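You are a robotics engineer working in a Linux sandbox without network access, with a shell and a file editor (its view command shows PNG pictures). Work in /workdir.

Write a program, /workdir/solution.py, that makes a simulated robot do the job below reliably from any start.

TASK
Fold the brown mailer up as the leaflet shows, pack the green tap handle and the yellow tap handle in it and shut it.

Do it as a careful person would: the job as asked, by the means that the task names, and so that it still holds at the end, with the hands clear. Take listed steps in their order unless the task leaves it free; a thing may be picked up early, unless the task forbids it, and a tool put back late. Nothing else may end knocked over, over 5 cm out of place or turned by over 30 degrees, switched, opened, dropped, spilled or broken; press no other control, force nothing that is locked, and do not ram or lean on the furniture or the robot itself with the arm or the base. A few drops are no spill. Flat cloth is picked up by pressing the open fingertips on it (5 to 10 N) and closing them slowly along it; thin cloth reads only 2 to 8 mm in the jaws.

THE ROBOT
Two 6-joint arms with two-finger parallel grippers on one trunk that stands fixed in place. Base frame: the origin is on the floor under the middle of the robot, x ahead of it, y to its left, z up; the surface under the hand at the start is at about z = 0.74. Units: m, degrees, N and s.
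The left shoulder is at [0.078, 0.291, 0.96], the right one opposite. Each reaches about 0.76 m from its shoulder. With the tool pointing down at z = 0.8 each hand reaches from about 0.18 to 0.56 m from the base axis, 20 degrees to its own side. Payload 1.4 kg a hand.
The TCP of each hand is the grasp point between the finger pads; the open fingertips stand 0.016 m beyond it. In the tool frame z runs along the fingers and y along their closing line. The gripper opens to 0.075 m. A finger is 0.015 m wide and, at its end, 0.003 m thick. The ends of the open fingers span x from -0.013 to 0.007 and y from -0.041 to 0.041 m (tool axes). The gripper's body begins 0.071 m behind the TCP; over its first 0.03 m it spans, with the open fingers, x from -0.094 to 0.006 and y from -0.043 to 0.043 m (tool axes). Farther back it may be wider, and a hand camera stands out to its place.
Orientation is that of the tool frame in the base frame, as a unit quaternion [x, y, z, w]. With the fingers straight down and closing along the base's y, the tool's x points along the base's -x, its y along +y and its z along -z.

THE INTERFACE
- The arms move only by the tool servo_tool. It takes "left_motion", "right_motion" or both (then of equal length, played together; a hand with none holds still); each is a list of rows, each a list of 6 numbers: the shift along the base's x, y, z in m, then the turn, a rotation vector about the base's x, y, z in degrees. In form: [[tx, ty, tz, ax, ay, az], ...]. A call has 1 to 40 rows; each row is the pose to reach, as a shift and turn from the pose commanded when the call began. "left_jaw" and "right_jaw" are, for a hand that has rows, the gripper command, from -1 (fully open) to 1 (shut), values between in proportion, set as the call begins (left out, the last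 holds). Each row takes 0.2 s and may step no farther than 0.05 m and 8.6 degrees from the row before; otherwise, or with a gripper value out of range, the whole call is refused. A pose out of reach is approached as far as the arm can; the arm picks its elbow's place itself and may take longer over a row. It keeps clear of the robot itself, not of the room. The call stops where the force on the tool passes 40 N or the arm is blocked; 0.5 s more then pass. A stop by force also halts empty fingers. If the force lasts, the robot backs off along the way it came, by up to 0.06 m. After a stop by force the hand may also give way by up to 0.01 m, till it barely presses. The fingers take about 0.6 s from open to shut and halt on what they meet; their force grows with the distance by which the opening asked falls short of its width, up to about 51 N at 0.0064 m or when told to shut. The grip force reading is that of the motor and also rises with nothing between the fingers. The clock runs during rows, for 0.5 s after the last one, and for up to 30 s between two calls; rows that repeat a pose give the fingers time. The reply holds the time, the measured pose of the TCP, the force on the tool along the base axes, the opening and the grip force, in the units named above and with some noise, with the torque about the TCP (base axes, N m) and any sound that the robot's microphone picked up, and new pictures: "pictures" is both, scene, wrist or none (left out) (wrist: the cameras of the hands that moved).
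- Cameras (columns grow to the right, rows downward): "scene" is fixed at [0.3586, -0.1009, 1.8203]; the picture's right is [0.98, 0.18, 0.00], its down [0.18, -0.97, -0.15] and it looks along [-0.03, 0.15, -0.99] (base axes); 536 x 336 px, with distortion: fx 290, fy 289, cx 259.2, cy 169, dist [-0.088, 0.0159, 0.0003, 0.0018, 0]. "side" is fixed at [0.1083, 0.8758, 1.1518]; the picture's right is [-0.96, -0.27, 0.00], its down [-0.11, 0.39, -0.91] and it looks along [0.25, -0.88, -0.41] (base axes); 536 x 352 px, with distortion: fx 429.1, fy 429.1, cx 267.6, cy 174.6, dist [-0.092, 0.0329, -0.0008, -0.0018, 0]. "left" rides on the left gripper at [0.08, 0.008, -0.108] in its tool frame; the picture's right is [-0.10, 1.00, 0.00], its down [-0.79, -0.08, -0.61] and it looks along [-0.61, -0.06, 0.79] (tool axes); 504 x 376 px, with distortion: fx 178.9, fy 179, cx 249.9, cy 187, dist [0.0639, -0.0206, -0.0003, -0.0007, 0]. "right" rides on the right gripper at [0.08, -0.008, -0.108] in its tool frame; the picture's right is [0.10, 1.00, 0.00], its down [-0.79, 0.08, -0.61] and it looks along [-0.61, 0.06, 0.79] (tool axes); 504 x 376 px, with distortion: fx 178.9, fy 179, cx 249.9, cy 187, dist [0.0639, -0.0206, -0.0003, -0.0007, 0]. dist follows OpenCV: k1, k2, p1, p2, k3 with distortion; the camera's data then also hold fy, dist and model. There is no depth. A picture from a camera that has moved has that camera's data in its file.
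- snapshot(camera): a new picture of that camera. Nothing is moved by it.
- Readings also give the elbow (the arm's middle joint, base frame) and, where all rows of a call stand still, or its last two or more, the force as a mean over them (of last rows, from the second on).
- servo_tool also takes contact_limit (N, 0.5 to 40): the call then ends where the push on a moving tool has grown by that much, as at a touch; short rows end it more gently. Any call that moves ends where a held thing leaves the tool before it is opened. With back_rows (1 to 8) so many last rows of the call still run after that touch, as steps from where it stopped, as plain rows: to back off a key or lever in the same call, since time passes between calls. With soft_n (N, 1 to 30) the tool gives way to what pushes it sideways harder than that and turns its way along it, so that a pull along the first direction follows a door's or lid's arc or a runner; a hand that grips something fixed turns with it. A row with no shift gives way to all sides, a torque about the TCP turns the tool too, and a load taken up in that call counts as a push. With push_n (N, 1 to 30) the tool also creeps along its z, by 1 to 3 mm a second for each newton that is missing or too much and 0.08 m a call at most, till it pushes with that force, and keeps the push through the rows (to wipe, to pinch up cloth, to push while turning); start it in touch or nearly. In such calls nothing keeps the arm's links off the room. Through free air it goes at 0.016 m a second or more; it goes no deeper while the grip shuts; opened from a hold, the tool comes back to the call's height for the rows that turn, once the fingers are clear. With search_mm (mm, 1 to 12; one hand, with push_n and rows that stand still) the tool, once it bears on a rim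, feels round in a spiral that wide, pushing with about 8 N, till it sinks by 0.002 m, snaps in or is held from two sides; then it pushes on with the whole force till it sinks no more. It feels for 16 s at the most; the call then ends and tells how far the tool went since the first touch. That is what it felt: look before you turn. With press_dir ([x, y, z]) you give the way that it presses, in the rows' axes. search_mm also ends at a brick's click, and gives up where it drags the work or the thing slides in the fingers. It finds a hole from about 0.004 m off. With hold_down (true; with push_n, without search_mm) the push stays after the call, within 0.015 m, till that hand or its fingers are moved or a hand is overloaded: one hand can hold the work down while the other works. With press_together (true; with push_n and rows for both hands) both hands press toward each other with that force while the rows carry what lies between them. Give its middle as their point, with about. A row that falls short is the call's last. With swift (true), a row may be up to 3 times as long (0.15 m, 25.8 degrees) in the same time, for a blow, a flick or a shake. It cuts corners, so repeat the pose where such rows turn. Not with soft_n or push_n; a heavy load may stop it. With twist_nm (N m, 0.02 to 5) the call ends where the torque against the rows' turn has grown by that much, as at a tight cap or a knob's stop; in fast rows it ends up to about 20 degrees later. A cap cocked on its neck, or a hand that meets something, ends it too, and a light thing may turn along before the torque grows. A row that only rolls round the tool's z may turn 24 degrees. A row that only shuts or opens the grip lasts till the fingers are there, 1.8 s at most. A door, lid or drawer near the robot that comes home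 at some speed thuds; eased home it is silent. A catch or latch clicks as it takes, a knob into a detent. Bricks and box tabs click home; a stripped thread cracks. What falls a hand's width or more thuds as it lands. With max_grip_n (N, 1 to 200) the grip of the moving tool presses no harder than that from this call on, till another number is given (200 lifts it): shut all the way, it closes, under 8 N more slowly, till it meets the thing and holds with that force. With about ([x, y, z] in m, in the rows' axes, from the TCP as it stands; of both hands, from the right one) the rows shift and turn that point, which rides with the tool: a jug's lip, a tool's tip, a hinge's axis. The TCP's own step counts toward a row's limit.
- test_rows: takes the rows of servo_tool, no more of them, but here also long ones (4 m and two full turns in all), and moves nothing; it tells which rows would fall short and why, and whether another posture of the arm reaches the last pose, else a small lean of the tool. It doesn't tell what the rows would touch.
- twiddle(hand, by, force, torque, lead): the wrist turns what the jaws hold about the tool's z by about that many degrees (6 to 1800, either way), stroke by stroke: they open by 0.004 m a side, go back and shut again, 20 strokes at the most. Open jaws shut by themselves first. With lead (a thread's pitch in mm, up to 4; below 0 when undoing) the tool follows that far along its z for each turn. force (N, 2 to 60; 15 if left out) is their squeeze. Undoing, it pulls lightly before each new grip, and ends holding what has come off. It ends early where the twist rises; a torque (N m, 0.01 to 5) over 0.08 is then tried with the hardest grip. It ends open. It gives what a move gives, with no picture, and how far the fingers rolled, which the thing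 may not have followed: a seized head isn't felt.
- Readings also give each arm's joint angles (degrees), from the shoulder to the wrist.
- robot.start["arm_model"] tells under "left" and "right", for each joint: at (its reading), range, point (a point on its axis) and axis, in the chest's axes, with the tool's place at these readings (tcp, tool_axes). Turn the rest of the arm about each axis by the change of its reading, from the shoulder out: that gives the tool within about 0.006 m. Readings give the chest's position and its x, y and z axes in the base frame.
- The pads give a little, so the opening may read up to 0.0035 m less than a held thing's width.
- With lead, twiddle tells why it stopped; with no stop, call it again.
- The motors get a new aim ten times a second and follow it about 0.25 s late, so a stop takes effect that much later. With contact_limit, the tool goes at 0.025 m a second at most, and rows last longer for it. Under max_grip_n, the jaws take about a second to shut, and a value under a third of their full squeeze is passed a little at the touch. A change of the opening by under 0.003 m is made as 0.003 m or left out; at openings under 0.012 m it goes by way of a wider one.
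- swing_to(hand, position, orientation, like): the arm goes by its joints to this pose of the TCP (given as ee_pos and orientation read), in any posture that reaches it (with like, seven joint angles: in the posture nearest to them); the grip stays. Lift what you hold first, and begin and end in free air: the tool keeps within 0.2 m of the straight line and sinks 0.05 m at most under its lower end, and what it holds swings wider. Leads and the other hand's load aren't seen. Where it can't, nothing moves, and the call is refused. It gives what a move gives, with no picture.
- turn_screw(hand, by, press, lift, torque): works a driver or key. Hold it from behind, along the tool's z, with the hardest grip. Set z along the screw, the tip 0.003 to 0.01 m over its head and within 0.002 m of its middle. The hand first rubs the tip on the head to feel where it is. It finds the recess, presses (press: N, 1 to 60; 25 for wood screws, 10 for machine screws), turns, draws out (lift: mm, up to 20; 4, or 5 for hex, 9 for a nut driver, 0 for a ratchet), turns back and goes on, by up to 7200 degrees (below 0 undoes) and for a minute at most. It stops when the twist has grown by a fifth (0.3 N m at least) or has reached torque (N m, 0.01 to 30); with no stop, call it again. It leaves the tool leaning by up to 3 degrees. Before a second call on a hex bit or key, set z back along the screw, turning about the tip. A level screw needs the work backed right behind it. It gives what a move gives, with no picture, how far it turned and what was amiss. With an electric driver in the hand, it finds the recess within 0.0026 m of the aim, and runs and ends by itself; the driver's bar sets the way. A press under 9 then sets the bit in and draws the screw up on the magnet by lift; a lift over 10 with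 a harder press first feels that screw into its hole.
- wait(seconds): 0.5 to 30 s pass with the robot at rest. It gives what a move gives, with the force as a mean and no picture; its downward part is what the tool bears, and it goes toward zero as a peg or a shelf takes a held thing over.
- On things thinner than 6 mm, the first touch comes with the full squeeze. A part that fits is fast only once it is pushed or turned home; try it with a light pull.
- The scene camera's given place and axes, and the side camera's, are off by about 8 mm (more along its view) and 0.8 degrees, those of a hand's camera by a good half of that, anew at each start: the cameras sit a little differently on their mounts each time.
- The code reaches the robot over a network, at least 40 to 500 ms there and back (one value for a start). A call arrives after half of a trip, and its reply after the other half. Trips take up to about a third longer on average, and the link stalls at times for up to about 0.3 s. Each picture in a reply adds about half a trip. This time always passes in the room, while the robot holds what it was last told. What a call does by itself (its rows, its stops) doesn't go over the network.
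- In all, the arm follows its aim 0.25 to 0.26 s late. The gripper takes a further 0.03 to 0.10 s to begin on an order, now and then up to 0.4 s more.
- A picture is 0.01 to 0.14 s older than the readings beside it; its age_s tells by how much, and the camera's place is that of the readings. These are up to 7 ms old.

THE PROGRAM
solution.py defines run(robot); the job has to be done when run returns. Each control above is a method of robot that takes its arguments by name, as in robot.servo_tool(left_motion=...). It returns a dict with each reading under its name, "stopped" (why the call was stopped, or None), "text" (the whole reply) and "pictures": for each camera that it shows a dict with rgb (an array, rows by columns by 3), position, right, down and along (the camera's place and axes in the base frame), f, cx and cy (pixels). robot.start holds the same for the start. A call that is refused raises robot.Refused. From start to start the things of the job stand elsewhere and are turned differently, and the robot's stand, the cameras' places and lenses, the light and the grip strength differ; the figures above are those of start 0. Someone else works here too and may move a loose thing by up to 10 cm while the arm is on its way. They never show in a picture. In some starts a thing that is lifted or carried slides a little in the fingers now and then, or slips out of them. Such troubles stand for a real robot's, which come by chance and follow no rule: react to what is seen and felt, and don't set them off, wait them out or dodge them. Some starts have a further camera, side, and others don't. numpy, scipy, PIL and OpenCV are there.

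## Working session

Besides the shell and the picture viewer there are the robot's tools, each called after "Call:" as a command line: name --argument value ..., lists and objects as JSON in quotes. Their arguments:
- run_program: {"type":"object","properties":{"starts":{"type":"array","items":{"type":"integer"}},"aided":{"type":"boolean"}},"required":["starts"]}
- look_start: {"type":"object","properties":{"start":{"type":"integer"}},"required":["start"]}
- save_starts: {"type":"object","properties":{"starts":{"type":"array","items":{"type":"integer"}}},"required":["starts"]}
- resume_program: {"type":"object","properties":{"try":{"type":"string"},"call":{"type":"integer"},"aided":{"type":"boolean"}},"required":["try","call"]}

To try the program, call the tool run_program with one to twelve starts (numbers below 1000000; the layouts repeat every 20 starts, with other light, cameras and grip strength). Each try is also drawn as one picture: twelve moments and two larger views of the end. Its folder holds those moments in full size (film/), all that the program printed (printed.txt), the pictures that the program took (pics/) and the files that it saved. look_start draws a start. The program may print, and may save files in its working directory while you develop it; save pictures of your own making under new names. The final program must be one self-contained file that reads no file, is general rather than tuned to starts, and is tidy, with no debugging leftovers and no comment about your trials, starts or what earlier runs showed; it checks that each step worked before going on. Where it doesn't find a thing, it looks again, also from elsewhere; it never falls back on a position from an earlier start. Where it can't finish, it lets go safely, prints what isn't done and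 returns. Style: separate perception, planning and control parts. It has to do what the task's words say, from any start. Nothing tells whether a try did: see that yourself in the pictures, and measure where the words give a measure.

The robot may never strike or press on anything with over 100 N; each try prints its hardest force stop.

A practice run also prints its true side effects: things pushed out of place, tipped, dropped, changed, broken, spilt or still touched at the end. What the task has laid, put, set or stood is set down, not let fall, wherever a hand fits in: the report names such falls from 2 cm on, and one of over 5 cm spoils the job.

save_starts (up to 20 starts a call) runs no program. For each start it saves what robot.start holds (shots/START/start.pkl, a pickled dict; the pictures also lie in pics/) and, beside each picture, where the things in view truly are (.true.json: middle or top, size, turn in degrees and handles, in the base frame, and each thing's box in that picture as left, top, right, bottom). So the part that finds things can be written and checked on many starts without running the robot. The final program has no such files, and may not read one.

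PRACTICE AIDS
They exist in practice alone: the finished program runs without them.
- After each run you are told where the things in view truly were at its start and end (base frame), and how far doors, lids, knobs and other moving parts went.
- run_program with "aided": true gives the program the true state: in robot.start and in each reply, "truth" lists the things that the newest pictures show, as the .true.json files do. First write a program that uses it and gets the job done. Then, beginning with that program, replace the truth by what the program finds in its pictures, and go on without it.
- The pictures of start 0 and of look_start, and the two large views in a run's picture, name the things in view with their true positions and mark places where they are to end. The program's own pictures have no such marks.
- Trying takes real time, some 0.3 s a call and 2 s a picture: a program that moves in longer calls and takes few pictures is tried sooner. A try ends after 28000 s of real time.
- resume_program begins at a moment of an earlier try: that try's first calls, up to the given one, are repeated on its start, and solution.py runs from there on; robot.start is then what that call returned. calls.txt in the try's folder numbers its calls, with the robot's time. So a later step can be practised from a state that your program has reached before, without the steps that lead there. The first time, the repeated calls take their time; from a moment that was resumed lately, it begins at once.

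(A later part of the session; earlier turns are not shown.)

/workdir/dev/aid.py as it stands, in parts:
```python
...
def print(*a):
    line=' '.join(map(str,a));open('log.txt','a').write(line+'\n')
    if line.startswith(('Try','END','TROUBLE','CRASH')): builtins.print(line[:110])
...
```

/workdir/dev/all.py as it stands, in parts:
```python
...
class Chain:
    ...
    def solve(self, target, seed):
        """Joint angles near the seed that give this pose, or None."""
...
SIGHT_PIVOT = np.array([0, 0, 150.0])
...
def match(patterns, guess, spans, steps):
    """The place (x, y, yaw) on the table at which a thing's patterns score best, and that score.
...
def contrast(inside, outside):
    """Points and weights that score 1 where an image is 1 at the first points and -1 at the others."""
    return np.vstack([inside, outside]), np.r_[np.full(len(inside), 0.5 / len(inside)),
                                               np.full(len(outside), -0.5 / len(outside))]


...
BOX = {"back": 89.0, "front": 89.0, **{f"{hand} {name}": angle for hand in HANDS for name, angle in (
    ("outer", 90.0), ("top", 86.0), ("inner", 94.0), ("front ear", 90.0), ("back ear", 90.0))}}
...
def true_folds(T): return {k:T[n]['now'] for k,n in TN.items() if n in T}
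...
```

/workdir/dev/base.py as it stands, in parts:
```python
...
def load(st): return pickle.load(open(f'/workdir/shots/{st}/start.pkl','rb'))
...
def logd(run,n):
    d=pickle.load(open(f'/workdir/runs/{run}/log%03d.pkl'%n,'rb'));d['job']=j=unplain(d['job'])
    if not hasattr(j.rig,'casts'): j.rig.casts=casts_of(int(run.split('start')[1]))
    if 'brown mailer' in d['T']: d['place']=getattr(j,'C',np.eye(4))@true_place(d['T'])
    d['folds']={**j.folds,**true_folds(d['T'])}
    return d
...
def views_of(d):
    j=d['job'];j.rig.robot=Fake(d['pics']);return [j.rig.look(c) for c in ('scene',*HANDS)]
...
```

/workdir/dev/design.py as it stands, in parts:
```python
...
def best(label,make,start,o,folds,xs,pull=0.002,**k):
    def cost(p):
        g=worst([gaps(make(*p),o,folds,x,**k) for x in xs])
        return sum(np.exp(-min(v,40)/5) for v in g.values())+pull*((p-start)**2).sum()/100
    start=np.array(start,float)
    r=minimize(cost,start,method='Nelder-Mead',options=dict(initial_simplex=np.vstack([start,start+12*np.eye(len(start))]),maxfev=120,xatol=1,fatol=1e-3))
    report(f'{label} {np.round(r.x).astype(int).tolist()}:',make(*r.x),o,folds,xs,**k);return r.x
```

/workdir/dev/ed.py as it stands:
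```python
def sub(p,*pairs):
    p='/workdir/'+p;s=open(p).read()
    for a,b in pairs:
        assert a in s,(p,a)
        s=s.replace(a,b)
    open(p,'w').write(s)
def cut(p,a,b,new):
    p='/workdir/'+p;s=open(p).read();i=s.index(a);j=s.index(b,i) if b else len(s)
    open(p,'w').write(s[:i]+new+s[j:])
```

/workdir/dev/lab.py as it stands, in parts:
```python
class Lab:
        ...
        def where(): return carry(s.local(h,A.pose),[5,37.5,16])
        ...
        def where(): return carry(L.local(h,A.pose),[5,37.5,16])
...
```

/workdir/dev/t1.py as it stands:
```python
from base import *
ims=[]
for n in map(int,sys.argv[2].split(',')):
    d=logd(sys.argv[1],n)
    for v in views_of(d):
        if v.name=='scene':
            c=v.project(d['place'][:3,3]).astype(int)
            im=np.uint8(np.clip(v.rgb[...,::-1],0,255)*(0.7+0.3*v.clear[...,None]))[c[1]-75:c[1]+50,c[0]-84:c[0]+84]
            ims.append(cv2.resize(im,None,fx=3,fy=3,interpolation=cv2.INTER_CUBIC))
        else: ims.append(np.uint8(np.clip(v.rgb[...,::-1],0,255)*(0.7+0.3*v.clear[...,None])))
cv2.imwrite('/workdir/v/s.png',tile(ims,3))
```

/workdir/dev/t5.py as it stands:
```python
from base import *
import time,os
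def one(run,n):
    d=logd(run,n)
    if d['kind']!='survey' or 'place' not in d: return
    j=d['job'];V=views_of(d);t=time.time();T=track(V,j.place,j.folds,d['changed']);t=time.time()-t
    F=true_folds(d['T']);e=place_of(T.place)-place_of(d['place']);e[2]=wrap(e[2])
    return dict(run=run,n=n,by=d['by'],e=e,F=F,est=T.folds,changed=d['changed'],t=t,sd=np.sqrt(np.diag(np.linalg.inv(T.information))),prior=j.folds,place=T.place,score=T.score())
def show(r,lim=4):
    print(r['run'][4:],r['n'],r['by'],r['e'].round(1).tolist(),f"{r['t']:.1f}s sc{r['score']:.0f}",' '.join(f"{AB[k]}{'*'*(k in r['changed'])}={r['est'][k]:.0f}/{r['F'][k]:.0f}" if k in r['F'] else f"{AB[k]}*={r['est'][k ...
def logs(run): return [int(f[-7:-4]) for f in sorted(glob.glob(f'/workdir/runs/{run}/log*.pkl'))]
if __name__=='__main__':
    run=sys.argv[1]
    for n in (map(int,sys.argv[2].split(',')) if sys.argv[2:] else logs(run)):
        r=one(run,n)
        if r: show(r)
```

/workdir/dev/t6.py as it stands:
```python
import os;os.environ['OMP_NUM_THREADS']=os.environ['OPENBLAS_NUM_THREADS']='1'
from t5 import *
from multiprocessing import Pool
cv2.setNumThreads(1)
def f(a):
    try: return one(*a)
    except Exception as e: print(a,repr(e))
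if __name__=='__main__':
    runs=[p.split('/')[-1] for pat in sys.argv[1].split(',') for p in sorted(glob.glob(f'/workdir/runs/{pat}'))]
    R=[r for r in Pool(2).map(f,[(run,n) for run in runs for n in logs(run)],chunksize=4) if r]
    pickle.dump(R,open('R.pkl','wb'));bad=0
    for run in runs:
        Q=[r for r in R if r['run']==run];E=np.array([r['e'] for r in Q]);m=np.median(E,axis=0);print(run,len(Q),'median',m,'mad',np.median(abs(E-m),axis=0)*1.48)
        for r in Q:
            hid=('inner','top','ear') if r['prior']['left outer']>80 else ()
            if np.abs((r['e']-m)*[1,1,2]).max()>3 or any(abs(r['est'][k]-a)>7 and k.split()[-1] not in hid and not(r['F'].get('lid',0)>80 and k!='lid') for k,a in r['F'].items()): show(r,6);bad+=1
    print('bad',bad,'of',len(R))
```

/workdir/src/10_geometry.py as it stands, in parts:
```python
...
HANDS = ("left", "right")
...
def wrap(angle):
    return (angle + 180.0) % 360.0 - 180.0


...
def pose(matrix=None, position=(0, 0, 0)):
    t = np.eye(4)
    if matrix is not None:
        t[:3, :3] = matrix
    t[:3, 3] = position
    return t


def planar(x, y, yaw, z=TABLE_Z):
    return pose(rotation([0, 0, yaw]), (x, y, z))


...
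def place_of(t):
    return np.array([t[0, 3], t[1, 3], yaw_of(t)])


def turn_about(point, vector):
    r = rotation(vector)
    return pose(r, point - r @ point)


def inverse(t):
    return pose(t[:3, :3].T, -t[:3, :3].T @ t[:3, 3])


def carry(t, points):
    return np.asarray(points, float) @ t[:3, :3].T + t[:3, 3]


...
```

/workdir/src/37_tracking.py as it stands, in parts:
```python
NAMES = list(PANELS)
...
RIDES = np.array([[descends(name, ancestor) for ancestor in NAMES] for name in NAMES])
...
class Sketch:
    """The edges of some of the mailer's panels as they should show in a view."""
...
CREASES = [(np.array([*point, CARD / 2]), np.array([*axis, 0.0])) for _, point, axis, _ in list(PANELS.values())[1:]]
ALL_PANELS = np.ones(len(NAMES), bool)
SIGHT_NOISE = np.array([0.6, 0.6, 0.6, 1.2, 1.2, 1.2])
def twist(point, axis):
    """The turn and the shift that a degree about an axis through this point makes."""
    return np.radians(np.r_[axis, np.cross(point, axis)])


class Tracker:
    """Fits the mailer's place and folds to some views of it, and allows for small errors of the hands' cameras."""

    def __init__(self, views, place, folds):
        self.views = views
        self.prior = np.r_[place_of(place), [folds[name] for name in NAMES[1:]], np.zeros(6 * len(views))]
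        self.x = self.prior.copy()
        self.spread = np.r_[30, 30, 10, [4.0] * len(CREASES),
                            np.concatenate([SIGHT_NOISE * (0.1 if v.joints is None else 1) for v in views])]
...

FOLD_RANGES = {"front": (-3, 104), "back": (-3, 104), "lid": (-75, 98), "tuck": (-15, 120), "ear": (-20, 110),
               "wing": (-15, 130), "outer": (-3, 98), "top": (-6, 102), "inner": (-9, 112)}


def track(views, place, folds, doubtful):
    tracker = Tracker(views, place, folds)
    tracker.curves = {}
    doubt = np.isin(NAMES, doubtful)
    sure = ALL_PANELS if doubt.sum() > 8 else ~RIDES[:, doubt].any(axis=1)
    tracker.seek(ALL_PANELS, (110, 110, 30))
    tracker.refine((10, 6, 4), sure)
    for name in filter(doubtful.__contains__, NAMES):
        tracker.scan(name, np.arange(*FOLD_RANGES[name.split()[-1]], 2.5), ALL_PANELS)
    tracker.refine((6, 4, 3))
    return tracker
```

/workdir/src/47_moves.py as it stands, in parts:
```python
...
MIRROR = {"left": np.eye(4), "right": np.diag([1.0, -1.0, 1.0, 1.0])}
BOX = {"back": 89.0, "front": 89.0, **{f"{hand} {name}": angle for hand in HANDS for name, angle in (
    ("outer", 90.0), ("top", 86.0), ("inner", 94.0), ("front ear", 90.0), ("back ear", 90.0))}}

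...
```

```bash
cd /workdir/dev; python3 - <<'EOF'
from ed import *
cut('src/37_tracking.py','class Tracker:',None,'''FOLD_RANGES = {"front": (-3, 104), "back": (-3, 104), "lid": (-75, 98), "tuck": (-15, 120), "ear": (-20, 110),
               "wing": (-15, 130), "outer": (-3, 98), "top": (-6, 102), "inner": (-9, 112)}


class Tracker:
    """Fits the mailer's place and folds to some views of it, and allows for small errors of the hands' cameras."""

    def __init__(self, views, place, folds, locked):
        self.views = views
        self.prior = np.r_[place_of(place), [folds[name] for name in NAMES[1:]], np.zeros(6 * len(views))]
        self.x = self.prior.copy()
        self.spread = np.r_[30, 30, 10, np.where(np.isin(NAMES[1:], list(locked)), 0.01, 4.0),
                            np.concatenate([SIGHT_NOISE * (0.1 if v.joints is None else 1) for v in views])]
        self.errors = np.arange(2 + len(NAMES), len(self.x)).reshape(-1, 6)

    @property
    def place(self):
        return planar(*self.x[:3])

    @property
    def folds(self):
        return dict(zip(NAMES[1:], self.x[3:]))

    def sketches(self, shown):
        return [Sketch(view, pose(None, error[3:]) @ turn_about(SIGHT_PIVOT, error[:3]) @ inverse(view.pose) @ self.place,
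                       self.folds, shown) for view, error in zip(self.views, self.x[self.errors])]

    def score(self, shown=ALL_PANELS):
        return sum(sketch.score() for sketch in self.sketches(shown))

    def jacobian(self, sketch, errors):
        """How far each edge point moves outward for a mm or a degree of each unknown."""
        mailer, turn = sketch.poses[0], inverse(sketch.view.pose)[:3, :3]
        twists = np.zeros((len(self.x), 6))
        twists[:2, 3:], twists[2] = turn.T[:2], twist(mailer[:3, 3], turn[:, 2])
        twists[3:2 + len(NAMES)] = [twist(carry(t, point), t[:3, :3] @ axis)
                                    for t, (point, axis) in zip(sketch.poses[1:], CREASES)]
        twists[errors] = np.vstack([[twist(SIGHT_PIVOT, axis) for axis in np.eye(3)], np.eye(6)[3:]])
        jacobian = np.c_[np.cross(sketch.points, sketch.outward), sketch.outward] @ twists.T
        jacobian[:, 2:2 + len(NAMES)] *= RIDES[sketch.panels]
        return jacobian

    def refine(self, reaches, shown=ALL_PANELS):
        """Draws the edges of these panels to the nearest ones in the pictures, within so many mm."""
        for reach in reaches:
            parts = [(self.jacobian(sketch, errors), *sketch.offsets(reach))
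                     for sketch, errors in zip(self.sketches(shown), self.errors) if len(sketch.points)]
            if not parts:
                return
            jacobian, offsets, weights = map(np.concatenate, zip(*parts))
            step = np.zeros(len(self.x))
            for tolerance in (reach, reach / 2, reach / 3, reach / 3):
                trust = jacobian.T * weights / (1 + ((offsets - jacobian @ step) / max(tolerance, 1.5)) ** 2) / 3
                step = np.linalg.solve(trust @ jacobian + np.diag(self.spread ** -2.0),
                                       trust @ offsets + (self.prior - self.x) / self.spread ** 2)
            self.x += step

    def seek(self, spans):
        """Goes to the place round about at which the card's colour fills the mailer's outline best."""
        patterns = []
        for sketch in self.sketches(ALL_PANELS):
            points, outward = sketch.points[sketch.outermost][::3], sketch.outward[sketch.outermost][::3]
            if len(points) > 5:
                points, weights = contrast(*(carry(inverse(sketch.poses[0]), points + way * outward) for way in (-9, 9)))
                patterns.append((sketch.view, sketch.view.card, points, weights * len(points)))
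        if patterns:
            self.x[:3] = match(patterns, self.x[:3], spans, (12, 12, 5))[0]

    def scan(self, name):
        """Sets a fold to the angle at which the pictures have the most of the edges that turn with it."""
        k, angles, scores = 2 + NAMES.index(name), np.arange(*FOLD_RANGES[name.split()[-1]], 2.5), []
        for self.x[k] in angles:
            scores.append(self.score(RIDES[:, k - 2]) - 3 * min(abs(self.x[k] - self.prior[k]) / 20, 1))
        self.x[k], self.spread[k] = angles[np.argmax(scores)], 20.0


def track(views, place, folds, doubtful, locked):
    """The mailer's place and folds, and how well they fit. Doubtful folds may stand at any angle."""
    doubtful = [name for name in NAMES if name in doubtful and name not in locked]
    sure = ~RIDES[:, np.isin(NAMES, doubtful) & (len(doubtful) < 4)].any(axis=1)
    near, far = (Tracker(views, place, folds, locked) for _ in range(2))
    far.seek((110, 110, 30))
    for tracker in (near, far):
        tracker.refine((10, 6, 4), sure)
    tracker = max(near, far, key=lambda t: t.score(sure))
    for name in doubtful:
        tracker.scan(name)
    tracker.refine((6, 4, 3))
    return tracker.place, tracker.folds, tracker.score()
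''')
cut('dev/t5.py',"    j=d['job']","def show",'''    j=d['job'];V=views_of(d);t=time.time()
    locked=getattr(j,'locked',None)
    if locked is None:
        locked={k for k in BOX if j.folds['right outer']>85 and j.folds['right inner']>85 or (j.folds['left outer']>85 and j.folds['left inner']>85 and not k.startswith('right'))};j.folds.update({k:BOX[k] for k in locked})
    place,folds,score=track(V,j.place,j.folds,d['changed'],locked);t=time.time()-t
    F=true_folds(d['T']);e=place_of(place)-place_of(d['place']);e[2]=wrap(e[2])
    return dict(run=run,n=n,by=d['by'],e=e,F=F,est=folds,changed=d['changed'],t=t,prior=j.folds,place=place,score=score)
''')
EOF
time python3 t6.py '077_*,074_*'; python3 - <<'EOF'
import pickle,numpy as np
R=pickle.load(open('/workdir/dev/R.pkl','rb'))
from collections import defaultdict
D=defaultdict(list);S=defaultdict(list)
for r in R:
    S[r['by']].append(r['score'])
    for k,a in r['F'].items():
        if k in r['changed'] and len(r['changed'])<8: D[r['by'],k.replace('left ','').replace('right ','')].append(r['est'][k]-a)
for k,v in D.items(): print(k,len(v),np.round([np.median(v),np.std(v)],1))
print({k:(int(min(v)),int(np.median(v))) for k,v in S.items()})
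import collections
acc=defaultdict(list)
for r in R:
    if r['by'] in('fold_tuck','fold_wing','fold_wings','shut_lid','pack_handles'):
        for k,a in r['F'].items(): acc[k].append(a)
print({k:(round(np.median(v)),round(np.std(v),1)) for k,v in acc.items()})
EOF
```

```text
077_start0 14 median [-1.43 -0.23 -0.72] mad [0.69 0.73 0.1 ]
077_start1 47 median [-1.63 -0.15  0.34] mad [0.81 0.84 0.36]
077_start12 38 median [-1.27 -1.13 -0.14] mad [1.   0.66 0.43]
start12 17 raise_back_wall [-1.9, -0.7, -0.0] 0.7s sc319 B*=80/? lid*=-36/-37 Lbe=-5/-12 Rbe=-4/-12
start12 27 fold_ears [-1.7, -0.6, -0.5] 0.4s sc252 F*=78/82 Rfe*=2/11
077_start14 54 median [-1.29 -0.   -0.08] mad [1.07 0.46 0.36]
start14 15 raise_back_wall [-1.7, 0.0, -0.0] 0.7s sc294 B*=79/? lid*=-32/-33 Lbe=-2/-11
077_start16 57 median [-1.18  0.1  -0.  ] mad [1.22 0.62 0.33]
start16 23 fold_ears [-2.1, -0.3, -0.1] 0.5s sc227 F*=81/81 Rfe*=5/16
start16 65 shut_lid [-2.8, 0.3, 0.1] 1.1s sc292 lid*=54/52 tuck*=52/53 Lw*=80/96 Rw*=100/101
start16 70 shut_lid [-3.1, 0.3, 0.6] 1.1s sc261 lid*=55/53 tuck*=51/43 Lw*=80/96 Rw*=93/101
start16 75 shut_lid [-2.2, 0.4, -0.3] 1.0s sc258 lid*=55/53 tuck*=52/42 Lw*=81/96 Rw*=95/101
077_start19 10 median [ 0.58  0.47 -0.62] mad [0.42 0.28 0.07]
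077_start3 34 median [-1.48 -0.13 -0.03] mad [0.68 0.65 0.4 ]
start3 15 raise_back_wall [-1.3, 0.5, 0.3] 0.8s sc309 B*=81/? lid*=-32/-32 Lbe=-3/-12
start3 24 fold_ears [-2.8, 0.7, -0.2] 0.5s sc248 F*=80/81 Rfe*=6/14
077_start5 40 median [-1.03 -0.46 -0.39] mad [0.94 0.79 0.44]
start5 49 take_stock [-0.4, -1.3, -0.7] 2.2s sc346 Lfe*=37/86 Lbe*=31/87 Li*=61/68
start5 53 take_stock [-0.6, -0.6, 0.1] 2.3s sc351 Lt*=24/42 Li*=87/68
077_start7 47 median [-1.42  0.66  0.35] mad [0.72 0.69 0.29]
077_start9 54 median [-1.15  0.65 -0.13] mad [0.96 0.67 0.42]
start9 61 shut_lid [-4.7, 1.0, -0.5] 1.0s sc247 lid*=54/52 tuck*=42/43 Lw*=84/95 Rw*=93/95
start9 65 shut_lid [-4.4, 0.4, -0.1] 0.3s sc207 
start9 66 shut_lid [-4.6, 0.4, -0.1] 0.9s sc258 lid*=54/53 tuck*=45/45 Lw*=94/95 Rw*=93/95
start9 70 shut_lid [-4.5, -0.3, 0.0] 0.3s sc212 
074_start0 8 median [-0.83  0.08 -0.53] mad [0.27 0.19 0.44]
074_start16 24 median [-1.4  -0.05 -0.06] mad [0.99 0.25 0.27]
start16 17 raise_back_wall [-1.5, -0.0, 0.5] 0.6s sc239 B*=80/81 lid*=-36/-36 Lbe=-1/-10
074_start3 27 median [-0.97  0.   -0.13] mad [0.96 0.6  0.18]
start3 20 raise_back_wall [0.1, 0.9, 0.1] 0.6s sc233 B*=82/82 lid*=-34/-34 Lbe=-0/-13 Rbe=-6/-13
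start3 33 raise_side [-3.0, -0.6, -0.3] 0.4s sc216 Lo*=38/? Lt*=18/26
074_start7 8 median [-0.32  0.13  0.47] mad [0.34 0.13 0.18]
bad 18 of 462
('crease_walls', 'wing') 38 [-0.7  1.4]
('crease_walls', 'back') 10 [-1.3  0.2]
('crease_walls', 'lid') 10 [1.2 0.4]
('raise_back_wall', 'lid') 10 [0.9 0.6]
('fold_ears', 'front') 28 [0.6 0.9]
('fold_ears', 'front ear') 28 [0.3 3.3]
('fold_ears', 'back') 21 [-0.5  0.5]
('fold_ears', 'back ear') 21 [-0.9  1. ]
('raise_side', 'top') 16 [-1.2  2.7]
('roll_first_side', 'back') 11 [0.2 0.5]
('roll_first_side', 'front') 11 [0.  0.4]
('raise_side', 'inner') 8 [-0.1  1.8]
('fold_tuck', 'lid') 5 [2.8 0.2]
('fold_tuck', 'tuck') 5 [-2.2  0.4]
('fold_wing', 'lid') 11 [0.4 0.6]
('fold_wing', 'wing') 11 [-1.6  1.8]
('shut_lid', 'lid') 13 [1.8 1.6]
('shut_lid', 'tuck') 13 [-1.   3.7]
('shut_lid', 'wing') 26 [-2.6 11.3]
('raise_back_wall', 'back') 2 [-0.5  0.3]
('raise_front_wall', 'front') 2 [0.  0.2]
{'slide': (147, 176), 'crease_walls': (110, 151), 'take_stock': (149, 323), 'raise_back_wall': (233, 297), 'raise_front_wall': (159, 206), 'fold_ears': (180, 209), 'raise_side': (198, 218), 'roll_first_side': (243, 340), 'roll_second_side': (259, 278), 'pack_handles': (316, 355), 'fold_tuck': (214, 237), 'fold_wing': (209, 245), 'fold_wings': (209, 294), 'shut_lid': (178, 261)}
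{'back': (90, np.float64(0.7)), 'front': (90, np.float64(0.5)), 'lid': (-3, np.float64(30.3)), 'left back ear': (90, np.float64(0.0)), 'left front ear': (90, np.float64(0.0)), 'left outer': (90, np.float64(0.1)), 'left top': (82, np.float64(1.1)), 'left inner': (98, np.float64(1.1)), 'left wing': (95, np.float64(42.7)), 'right back ear': (89, np.float64(0.0)), 'right front ear': (89, np.float64(0.0)), 'right outer': (90, np.float64(0.0)), 'right top': (83, np.float64(0.9)), 'right inner': (96, np.float64(0.9)), 'right wing': (32, np.float64(38.3)), 'tuck': (45, np.float64(8.9))}
real	2m9.348s
user	3m56.611s
sys	0m18.008s
```

```bash
cd /workdir/dev; python3 - <<'EOF'
from ed import *
sub('src/47_moves.py',('''BOX = {"back": 89.0, "front": 89.0, **{f"{hand} {name}": angle for hand in HANDS for name, angle in (
    ("outer", 90.0), ("top", 86.0), ("inner", 94.0),''','''BOX = {"back": 90.0, "front": 90.0, **{f"{hand} {name}": angle for hand in HANDS for name, angle in (
    ("outer", 90.0), ("top", 83.0), ("inner", 97.0),'''))
EOF
cat > t8.py <<'EOF'
from t5 import *
from collections import defaultdict
acc=defaultdict(list)
for run in ('077_start7','077_start3','077_start12','077_start16','077_start1','077_start9','077_start14'):
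  for n in logs(run):
    d=logd(run,n)
    if d['kind']!='survey' or 'place' not in d: continue
    j=d['job'];V=views_of(d);stage='flat' if j.folds['back']<5 else 'box' if j.folds['right outer']>80 else 'walls'
    if stage!=sys.argv[1]: continue
    T=Tracker(V,d['place'],d['folds'],list(true_folds(d['T'])));T.spread[:3]=1,1,.6;T.refine((6,4,3))
    for s in T.sketches(ALL_PANELS):
        if not len(s.points) or np.median(s.scale)>1.2: continue
        off,w=s.offsets(5);loc=np.einsum('nji,nj->ni',s.poses[s.panels,:3,:3],s.points-s.poses[s.panels,:3,3]);out=np.einsum('nji,nj->ni',s.poses[s.panels,:3,:3],s.outward)
        for k,p,o,e,ww,sil in zip(s.panels,loc,out,off,w,s.outermost):
            if ww>0 and sil:
                i=np.argmin(np.linalg.norm(EDGE_POINTS[:,:2]-p[:2],axis=1)+1e3*(EDGE_PANELS!=k));nrm=np.array([EDGE_WAYS[i,1],-EDGE_WAYS[i,0]])
                if np.abs(nrm).max()>.97:
                    ax=np.argmax(abs(nrm));kind='in' if abs(o[2])<.5 else 'up' if o[2]>0 else 'dn'
                    acc[NAMES[k].split(' ',1)[-1] if ' ' in NAMES[k] else NAMES[k],'xy'[ax],int(round((p[ax] if ax==0 else abs(p[ax]))/8)*8),kind,s.view.name=='scene'].append(e)
for k,v in sorted(acc.items()):
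    if len(v)>150 and not k[-1]: w=acc.get((*k[:-1],True),[]);print(*k[:-1],len(v),round(np.median(v),1),'scene',round(np.median(w),1) if len(w)>50 else '')
EOF
python3 t8.py box > /tmp/a & python3 t8.py flat > /tmp/b; wait; paste /tmp/a /tmp/b | column -t -s$'\t'
```

```text
bash: column: command not found
```

```bash
paste /tmp/a /tmp/b | expand -t 44
```

```text
back x 112 dn 1801 -0.2 scene -0.1          back ear x 112 in 343 -0.6 scene -0.5
back y 96 dn 186 -0.6 scene -0.2            back ear x 112 up 245 -0.5 scene 
back ear x 56 dn 303 2.3 scene              back ear y 144 in 448 0.7 scene 0.8
floor x -48 in 4039 0.8 scene 0.2           back ear y 144 up 676 0.3 scene 
floor y 104 in 3037 0.2 scene 0.6           front x -112 in 421 -0.2 scene 0.1
front x -112 dn 1576 -0.1 scene 0.2         front x -112 up 223 -0.2 scene 
front x -48 dn 3394 -0.6 scene -0.4         front y 96 up 199 1.2 scene 
front y 96 dn 909 -0.4 scene -0.0           front ear x -112 in 192 -1.2 scene -0.4
front ear x -112 dn 244 2.2 scene 2.0       front ear y 144 in 253 0.7 scene 0.9
front ear x -56 dn 473 2.4 scene 0.6        front ear y 144 up 544 0.7 scene 
front ear y 96 in 1183 1.1 scene            inner x -48 in 1386 0.2 scene 0.3
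inner x -48 in 222 1.3 scene                inner x 48 in 1408 0.0 scene 0.1
inner y 168 up 1699 2.2 scene 3.3           inner y 232 in 1078 -0.0 scene 0.2
lid x 112 dn 1458 -0.1 scene 0.4            inner y 232 up 1200 -0.0 scene 
lid x 216 dn 1362 -0.2 scene -0.2           lid y 88 dn 269 -0.5 scene 
lid y 88 dn 1814 -0.4 scene 0.3             lid y 88 up 236 0.5 scene 
lid y 88 up 165 0.0 scene                   outer x -56 in 463 0.4 scene 0.1
outer x -56 in 2407 0.1 scene               outer x -56 up 166 -0.6 scene 
outer x 56 dn 1694 -0.0 scene -0.1          outer x 56 in 460 0.2 scene -0.2
outer x 56 in 204 -0.1 scene -0.7           outer y 168 up 233 -0.1 scene 
outer y 104 dn 3276 -0.5 scene -0.1         tuck x 264 up 1969 -0.1 scene -0.5
outer y 168 dn 1867 -0.3 scene -0.4         tuck y 88 in 420 -1.1 scene -0.4
outer y 168 in 152 0.0 scene                tuck y 88 up 239 -0.2 scene 
top y 168 dn 1806 -0.8 scene 0.4            wing y 88 dn 252 -0.8 scene 
tuck x 216 dn 1151 -0.3 scene -0.2          wing y 144 in 319 -0.5 scene -0.0
tuck x 264 dn 787 -0.1 scene -0.2           wing y 144 up 388 -0.2 scene 
tuck x 264 in 1360 0.4 scene 1.4            
tuck x 264 up 327 -0.8 scene 0.5            
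tuck y 88 dn 690 -0.8 scene 0.1             
tuck y 88 up 496 -0.4 scene                 
wing y 88 dn 599 -0.3 scene 0.8             
wing y 88 in 1121 0.6 scene 0.5             
wing y 144 dn 219 -0.8 scene 0.9            
wing y 144 in 357 -1.1 scene -0.6           
wing y 144 up 320 -0.2 scene                
```

```bash
cd /workdir; sed -n '/== 8/,$p' runs/077_start3/log.txt | cut -c1-150 | sed 's/\[ */[/g; s/  */ /g' | sed -n '28,62p'; echo; sed -n '/== 8/,$p' runs/077_start5/log.txt | cut -c1-150 | sed 's/\[ */[/g; s/  */ /g' | sed -n '1,40p'
```

```text
 c536 l [-1. -1. 1.] Lt=96 Li=64 l:[-5 93 31]m[-2 2 -9]p[0 0 0] r:[-6 76 46]m[7 -1 4]p[0 0 -15]
 c539 l [-1. -2. 1.] Lt=69 Li=111 l:[-5 97 32]m[-2 2 -4]p[0 0 0] r:[-6 76 46]m[7 -1 4]p[0 0 -15]
 c543 l [-1. -1. 1.] l:[-7 98 31]m[1 -1 1]p[0 0 -14] r:[-6 76 46]m[7 -1 4]p[0 0 -15]
 c547 l [-1. -1. 1.] Lt=83 Li=98 l:[-7 99 23]m[2 -1 9]p[0 0 -14] r:[-6 76 46]m[7 -1 4]p[0 0 -15]
 c550 l [-1. -1. 1.] l:[-6 98 21]m[-1 1 2]p[0 0 0] r:[-6 76 46]m[7 -1 4]p[0 0 -15]
 c554 l [-1. -1. 1.] l:[-7 99 20]m[0 0 3]p[0 0 -10] r:[-6 76 46]m[7 -1 4]p[0 0 -15]
== 9 roll the right wall in call 556 t 1203
37 roll_second_side c560 [446.8, -4.8, 9.7] d[-1, -1, 0] Rbe=88 Rfe=85
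38 raise_side c574 [442.9, 0.3, 8.7] d[-4, 5, -1] B=87 lid=-35 Rw=37
 (no truth for right top)
 pinch a side wall 2.2
39 raise_side c589 [442.9, 0.3, 8.7] d[0, 0, 0] Rt=17
 (no truth for right outer)
 c596 r [-0. 0. 1.] Rbe=90 Rfe=90 Ro=90 l:[-6 98 20]m[2 -4 3]p[0 0 -10] r:[-7 104 51]m[0 -1 3]p[0 2 0]
 c599 r [0. 1. 1.] Ro=88 l:[-6 99 19]m[2 -5 3]p[0 0 -10] r:[-6 111 61]m[0 3 5]p[0 1 0]
 c602 r [0. 1. 1.] Ro=90 Rt=26 Ri=5 l:[-6 99 19]m[2 -5 3]p[0 0 -10] r:[-5 102 67]m[1 1 5]p[0 1 -1]
 c605 r [0. 1. 1.] Rt=38 Ri=11 l:[-6 99 19]m[2 -5 3]p[0 0 -10] r:[-5 87 69]m[1 0 3]p[0 1 -2]
 c608 r [0. 1. 1.] Rt=47 l:[-6 99 19]m[2 -5 3]p[0 0 -10] r:[-5 82 69]m[1 -2 1]p[0 1 -2]
 c611 r [0. 1. 1.] Rt=61 l:[-6 99 19]m[2 -5 3]p[0 0 -10] r:[-6 80 63]m[1 -2 3]p[0 1 -2]
 c614 r [0. 1. 1.] Rt=80 l:[-6 99 19]m[2 -5 3]p[0 0 -10] r:[-8 80 54]m[2 -1 5]p[0 0 -2]
 c617 r [0. 1. 1.] Ro=87 Rt=95 Ri=12 Rw=42 l:[-6 99 19]m[2 -5 3]p[0 0 -10] r:[-9 85 48]m[2 4 4]p[0 -1 -3]
 c620 r [0. 1. 1.] Rt=94 Ri=20 Rw=50 l:[-6 99 19]m[2 -5 3]p[0 0 -10] r:[-8 87 46]m[1 5 -1]p[0 -1 -3]
 c623 r [1. 1. 1.] Rt=91 Ri=30 Rw=56 l:[-6 99 19]m[2 -5 4]p[0 0 -10] r:[-7 90 44]m[0 5 -6]p[0 -2 -2]
 c626 r [1. 1. 1.] Rt=98 Ri=44 l:[-6 99 19]m[2 -5 3]p[0 0 -10] r:[-6 95 35]m[-2 7 -2]p[0 -2 -2]
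 c629 r [1. 1. 1.] Ri=52 Rw=61 l:[-6 99 19]m[2 -5 4]p[0 0 -10] r:[-5 96 35]m[-2 5 -11]p[0 0 0]
 c632 r [1. 1. 1.] Ri=54 l:[-6 99 19]m[2 -5 4]p[0 0 -10] r:[-4 99 34]m[-3 3 -12]p[0 0 0]
 c635 r [1. 1. 1.] l:[-6 99 19]m[2 -5 4]p[0 0 -10] r:[-3 100 34]m[-3 0 -6]p[0 0 0]
 c640 r [1. 1. 1.] Ri=52 l:[-6 99 19]m[2 -5 4]p[0 0 -10] r:[-3 99 34]m[-3 -1 -6]p[0 0 0]
 c645 r [2. 1. 1.] l:[-6 99 19]m[2 -5 3]p[0 0 -10] r:[-3 99 35]m[-3 -2 -6]p[0 0 0]
 c650 r [2. -0. 1.] l:[-6 99 19]m[2 -5 3]p[0 0 -10] r:[-3 98 35]m[-4 -2 -7]p[0 0 0]
Try 1 to roll the right wall in: the tab of the right wall does not click home.
 at ['roll_second_side:1947', 'roll_side:1921']
 state F=90 Lbe=90 Lfe=90 Lo=90 Lt=85 Li=96 Rbe=89 Rfe=89 Ro=88 Rt=95 Ri=47 Rw=59
41 take_stock c668 [445.8, -0.8, 9.7] d[3, -1, 1] Rfe=86 Ro=52 Rt=58 Ri=31 Rw=37
 pinch the side wall 8.6

== 8 roll the left wall in call 533 t 974
44 raise_side c547 [441.0, -1.3, 6.6] d[0, 0, 0] 
 (no truth for left top)
 pinch a side wall 2.2
45 raise_side c565 [440.0, -0.3, 7.6] d[-1, 1, 1] Lt=27
 (no truth for left outer)
46 roll_first_side c570 [440.0, -0.3, 7.6] d[0, 0, 0] Lo=36
 c574 r [0. 0. 0.] l:[34 165 175]m[0 1 0]p[0 0 0] r:[0 78 73]m[1 0 3]p[0 0 0]
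 c580 r [0. 0. 0.] l:[34 165 175]m[0 1 0]p[0 0 0] r:[-4 79 60]m[4 1 4]p[0 0 -10]
 c583 r [0. 0. 0.] B=74 F=71 l:[34 165 175]m[0 1 0]p[0 0 0] r:[-4 79 57]m[4 2 5]p[0 0 -15]
 c586 r [0. 0. 0.] B=80 F=78 l:[34 165 175]m[0 1 0]p[0 0 0] r:[-4 79 55]m[4 2 5]p[0 0 -15]
 c589 r [-1. 0. 0.] B=83 F=84 l:[34 165 175]m[0 1 0]p[0 0 0] r:[-5 79 52]m[5 2 4]p[0 0 -15]
 c592 r [-1. 0. 0.] B=87 F=89 l:[34 165 175]m[0 1 0]p[0 0 0] r:[-6 79 49]m[5 1 4]p[0 0 -15]
 c595 r [-1. 0. 0.] F=92 l:[34 165 175]m[0 1 0]p[0 0 0] r:[-6 79 47]m[5 2 4]p[0 0 -15]
47 roll_first_side c598 [439.0, -0.3, 7.6] d[-1, 0, 0] 
 c605 l [0. 0. 0.] Lbe=90 Lfe=90 Lo=90 l:[-7 104 52]m[0 1 2]p[0 -2 0] r:[-5 79 47]m[6 1 3]p[0 0 -15]
 c608 l [-0. -1. 0.] Rbe=93 Rfe=90 Ro=4 l:[-3 108 67]m[-2 -1 -1]p[0 -1 0] r:[-5 79 47]m[6 1 3]p[0 0 -15]
 c611 l [-1. -1. 0.] Lt=36 l:[-6 100 72]m[1 2 0]p[0 -1 -1] r:[-4 78 47]m[5 1 3]p[0 0 -15]
 c614 l [-1. -1. 0.] Lt=49 Li=6 l:[-6 85 72]m[2 3 0]p[0 -1 -2] r:[-5 78 47]m[6 0 3]p[0 0 -15]
 c617 l [-1. -1. 0.] Lt=54 Rfe=88 l:[-7 81 70]m[3 3 1]p[0 -1 -2] r:[-5 77 47]m[6 0 3]p[0 0 -15]
 c620 l [-1. -1. 0.] Lt=65 Li=11 l:[-7 79 63]m[2 3 3]p[0 -1 -2] r:[-5 77 47]m[6 0 3]p[0 0 -15]
 c623 l [-1. -1. 0.] Lt=69 Li=23 l:[-8 80 57]m[2 3 2]p[0 0 -2] r:[-5 77 47]m[6 0 3]p[0 0 -15]
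 c626 l [-1. -1. 0.] Lt=72 Li=37 l:[-8 81 50]m[2 1 3]p[0 1 -3] r:[-5 77 48]m[6 0 2]p[0 0 -15]
 c629 l [-1. -1. 0.] Li=49 l:[-8 84 43]m[2 -1 2]p[0 1 -3] r:[-5 77 48]m[6 0 2]p[0 0 -15]
 c632 l [-1. -1. 0.] Li=62 l:[-9 87 35]m[2 -2 3]p[0 2 -2] r:[-5 77 48]m[6 -1 2]p[0 0 -15]
 c635 l [-1. -1. 0.] Li=73 l:[-8 92 30]m[2 -4 3]p[0 2 -2] r:[-5 77 48]m[6 -1 2]p[0 0 -15]
 c638 l [-1. -1. 0.] Lt=72 Li=84 l:[-8 90 25]m[1 1 -1]p[0 0 0] r:[-5 77 48]m[6 -1 2]p[0 0 -15]
 c641 l [-1. -1. 0.] Li=96 l:[-7 95 25]m[1 1 -3]p[0 0 0] r:[-5 77 48]m[6 -1 2]p[0 0 -15]
 c644 l [-1. -1. 0.] Lt=68 Li=112 l:[-8 99 27]m[1 1 1]p[0 0 0] r:[-5 77 48]m[6 -1 2]p[0 0 -15]
 c648 l [-1. -1. 0.] l:[-9 100 23]m[1 -1 5]p[0 0 -14] r:[-5 76 48]m[6 -1 3]p[0 0 -15]
 c652 l [-1. -1. 0.] l:[-9 100 23]m[2 -1 5]p[0 0 -14] r:[-5 76 48]m[6 -1 3]p[0 0 -15]
 c655 l [-1. -1. 0.] l:[-8 99 24]m[-1 1 -2]p[0 0 0] r:[-5 76 48]m[6 -1 3]p[0 0 -15]
 c659 l [-1. -2. 0.] l:[-8 99 25]m[1 1 3]p[0 0 0] r:[-5 76 48]m[6 -1 3]p[0 0 -15]
 c663 l [-1. -2. 0.] l:[-9 99 22]m[2 0 3]p[0 0 -14] r:[-5 76 48]m[6 -1 3]p[0 0 -15]
 c667 l [-1. -2. 0.] l:[-10 99 21]m[2 0 4]p[0 0 -14] r:[-5 76 48]m[6 -1 3]p[0 0 -15]
 c670 l [-1. -2. 0.] l:[-9 98 23]m[-1 1 -2]p[0 0 0] r:[-5 76 48]m[6 -1 3]p[0 0 -15]
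 c674 l [-1. -2. 0.] l:[-8 98 25]m[1 3 4]p[0 0 0] r:[-5 76 48]m[6 -1 2]p[0 0 -15]
 c678 l [-1. -2. 0.] l:[-10 98 21]m[2 0 4]p[0 0 -14] r:[-5 76 47]m[6 -1 3]p[0 0 -15]
 c682 l [-1. -2. 0.] l:[-10 98 20]m[2 0 4]p[0 0 -14] r:[-5 76 47]m[6 -1 3]p[0 0 -15]
 c685 l [-1. -2. 0.] l:[-9 97 22]m[-1 0 -2]p[0 0 0] r:[-5 76 48]m[7 -1 3]p[0 0 -15]
```

```bash
cd /workdir/dev; grep -v '^  *c[0-9]' ../runs/077_start3/log.txt | sed -n '/== 4/,/== 9/p' | cut -c1-120; python3 t1.py 077_start3 37,38,40
```

```text
== 4 crease the front and back walls call 112 t 243
9 crease_walls c121 [347.9, 1.4, -2.3] d[0, 0, 0] 
10 crease_walls c134 [347.9, 1.4, -2.3] d[0, 0, 0] Rw=24
  pinch a wing 2.2
11 crease_walls c147 [348.9, 2.4, -2.3] d[1, 1, 0] Rw=39
12 crease_walls c161 [351.0, 5.3, -2.3] d[2, 3, 0] 
  (no truth for front)
13 crease_walls c170 [351.0, 5.3, -2.3] d[0, 0, 0] F=28
14 crease_walls c178 [351.9, 4.3, -2.3] d[1, -1, 0] B=24 lid=1 Rw=25
== 5 raise the back wall call 179 t 407
15 raise_back_wall c201 [356.9, 2.2, -7.3] d[5, -2, -5] lid=-32 Lbe=-12 Rbe=-12
  (no truth for back)
== 6 raise the front wall call 202 t 474
16 slide c221 [425.8, -2.4, -0.3] d[0, -5, 0] 
17 raise_front_wall c230 [425.8, -2.4, -0.3] d[0, 0, 0] B=77
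18 raise_front_wall c260 [428.8, -3.4, 0.7] d[3, -1, 1] Lfe=-4 Rfe=-4
  (no truth for front)
== 7 fold the ears in call 261 t 607
19 fold_ears c270 [428.8, -3.4, 0.7] d[0, 0, 0] F=81
20 fold_ears c288 [439.8, -4.7, 6.7] d[11, -1, 6] Rfe=8
Try 1 to fold the ears in: the crease of the right front ear stands at 8 degrees.
  at ['fold_ears:1870', 'require:2142', 'require:1612']
  state B=76 F=81 lid=-32 Lbe=-11 Lfe=-3 Lo=1 Rbe=-11 Rfe=8 Rw=25
22 take_stock c299 [439.8, -4.7, 6.7] d[0, 0, 0] 
23 fold_ears c308 [439.8, -4.7, 6.7] d[0, 0, 0] 
24 fold_ears c326 [446.8, -2.8, 10.7] d[7, 2, 4] Rfe=14
Try 2 to fold the ears in: the crease of the right front ear stands at 14 degrees.
  at ['fold_ears:1870', 'require:2142', 'require:1612']
  state B=75 F=81 lid=-32 Lbe=-11 Lfe=-3 Lo=1 Rfe=14 Rt=1 Rw=25
26 take_stock c337 [446.8, -2.8, 10.7] d[0, 0, 0] 
27 fold_ears c346 [446.8, -2.8, 10.7] d[0, 0, 0] 
28 fold_ears c364 [446.8, -2.8, 10.7] d[0, 0, 0] F=72 Rfe=85
29 fold_ears c382 [446.8, -3.8, 10.7] d[0, -1, 0] B=65 lid=-35 Rbe=88 Rw=19
30 fold_ears c393 [446.8, -3.8, 10.7] d[0, 0, 0] 
31 fold_ears c411 [447.8, -3.9, 9.7] d[1, 0, -1] F=68 Lfe=89
32 fold_ears c429 [449.8, -4.9, 8.7] d[2, -1, -1] Lbe=87
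== 8 roll the left wall in call 430 t 996
33 raise_side c444 [449.8, -4.9, 8.7] d[0, 0, 0] 
  (no truth for left top)
  pinch a side wall 2.4
34 raise_side c460 [447.8, -3.9, 9.7] d[-2, 1, 1] Lt=28
  (no truth for left outer)
35 roll_first_side c465 [448.8, -3.9, 9.7] d[1, 0, 0] Lo=34
36 roll_first_side c493 [447.8, -3.9, 9.7] d[-1, 0, 0] 
== 9 roll the right wall in call 556 t 1203
```

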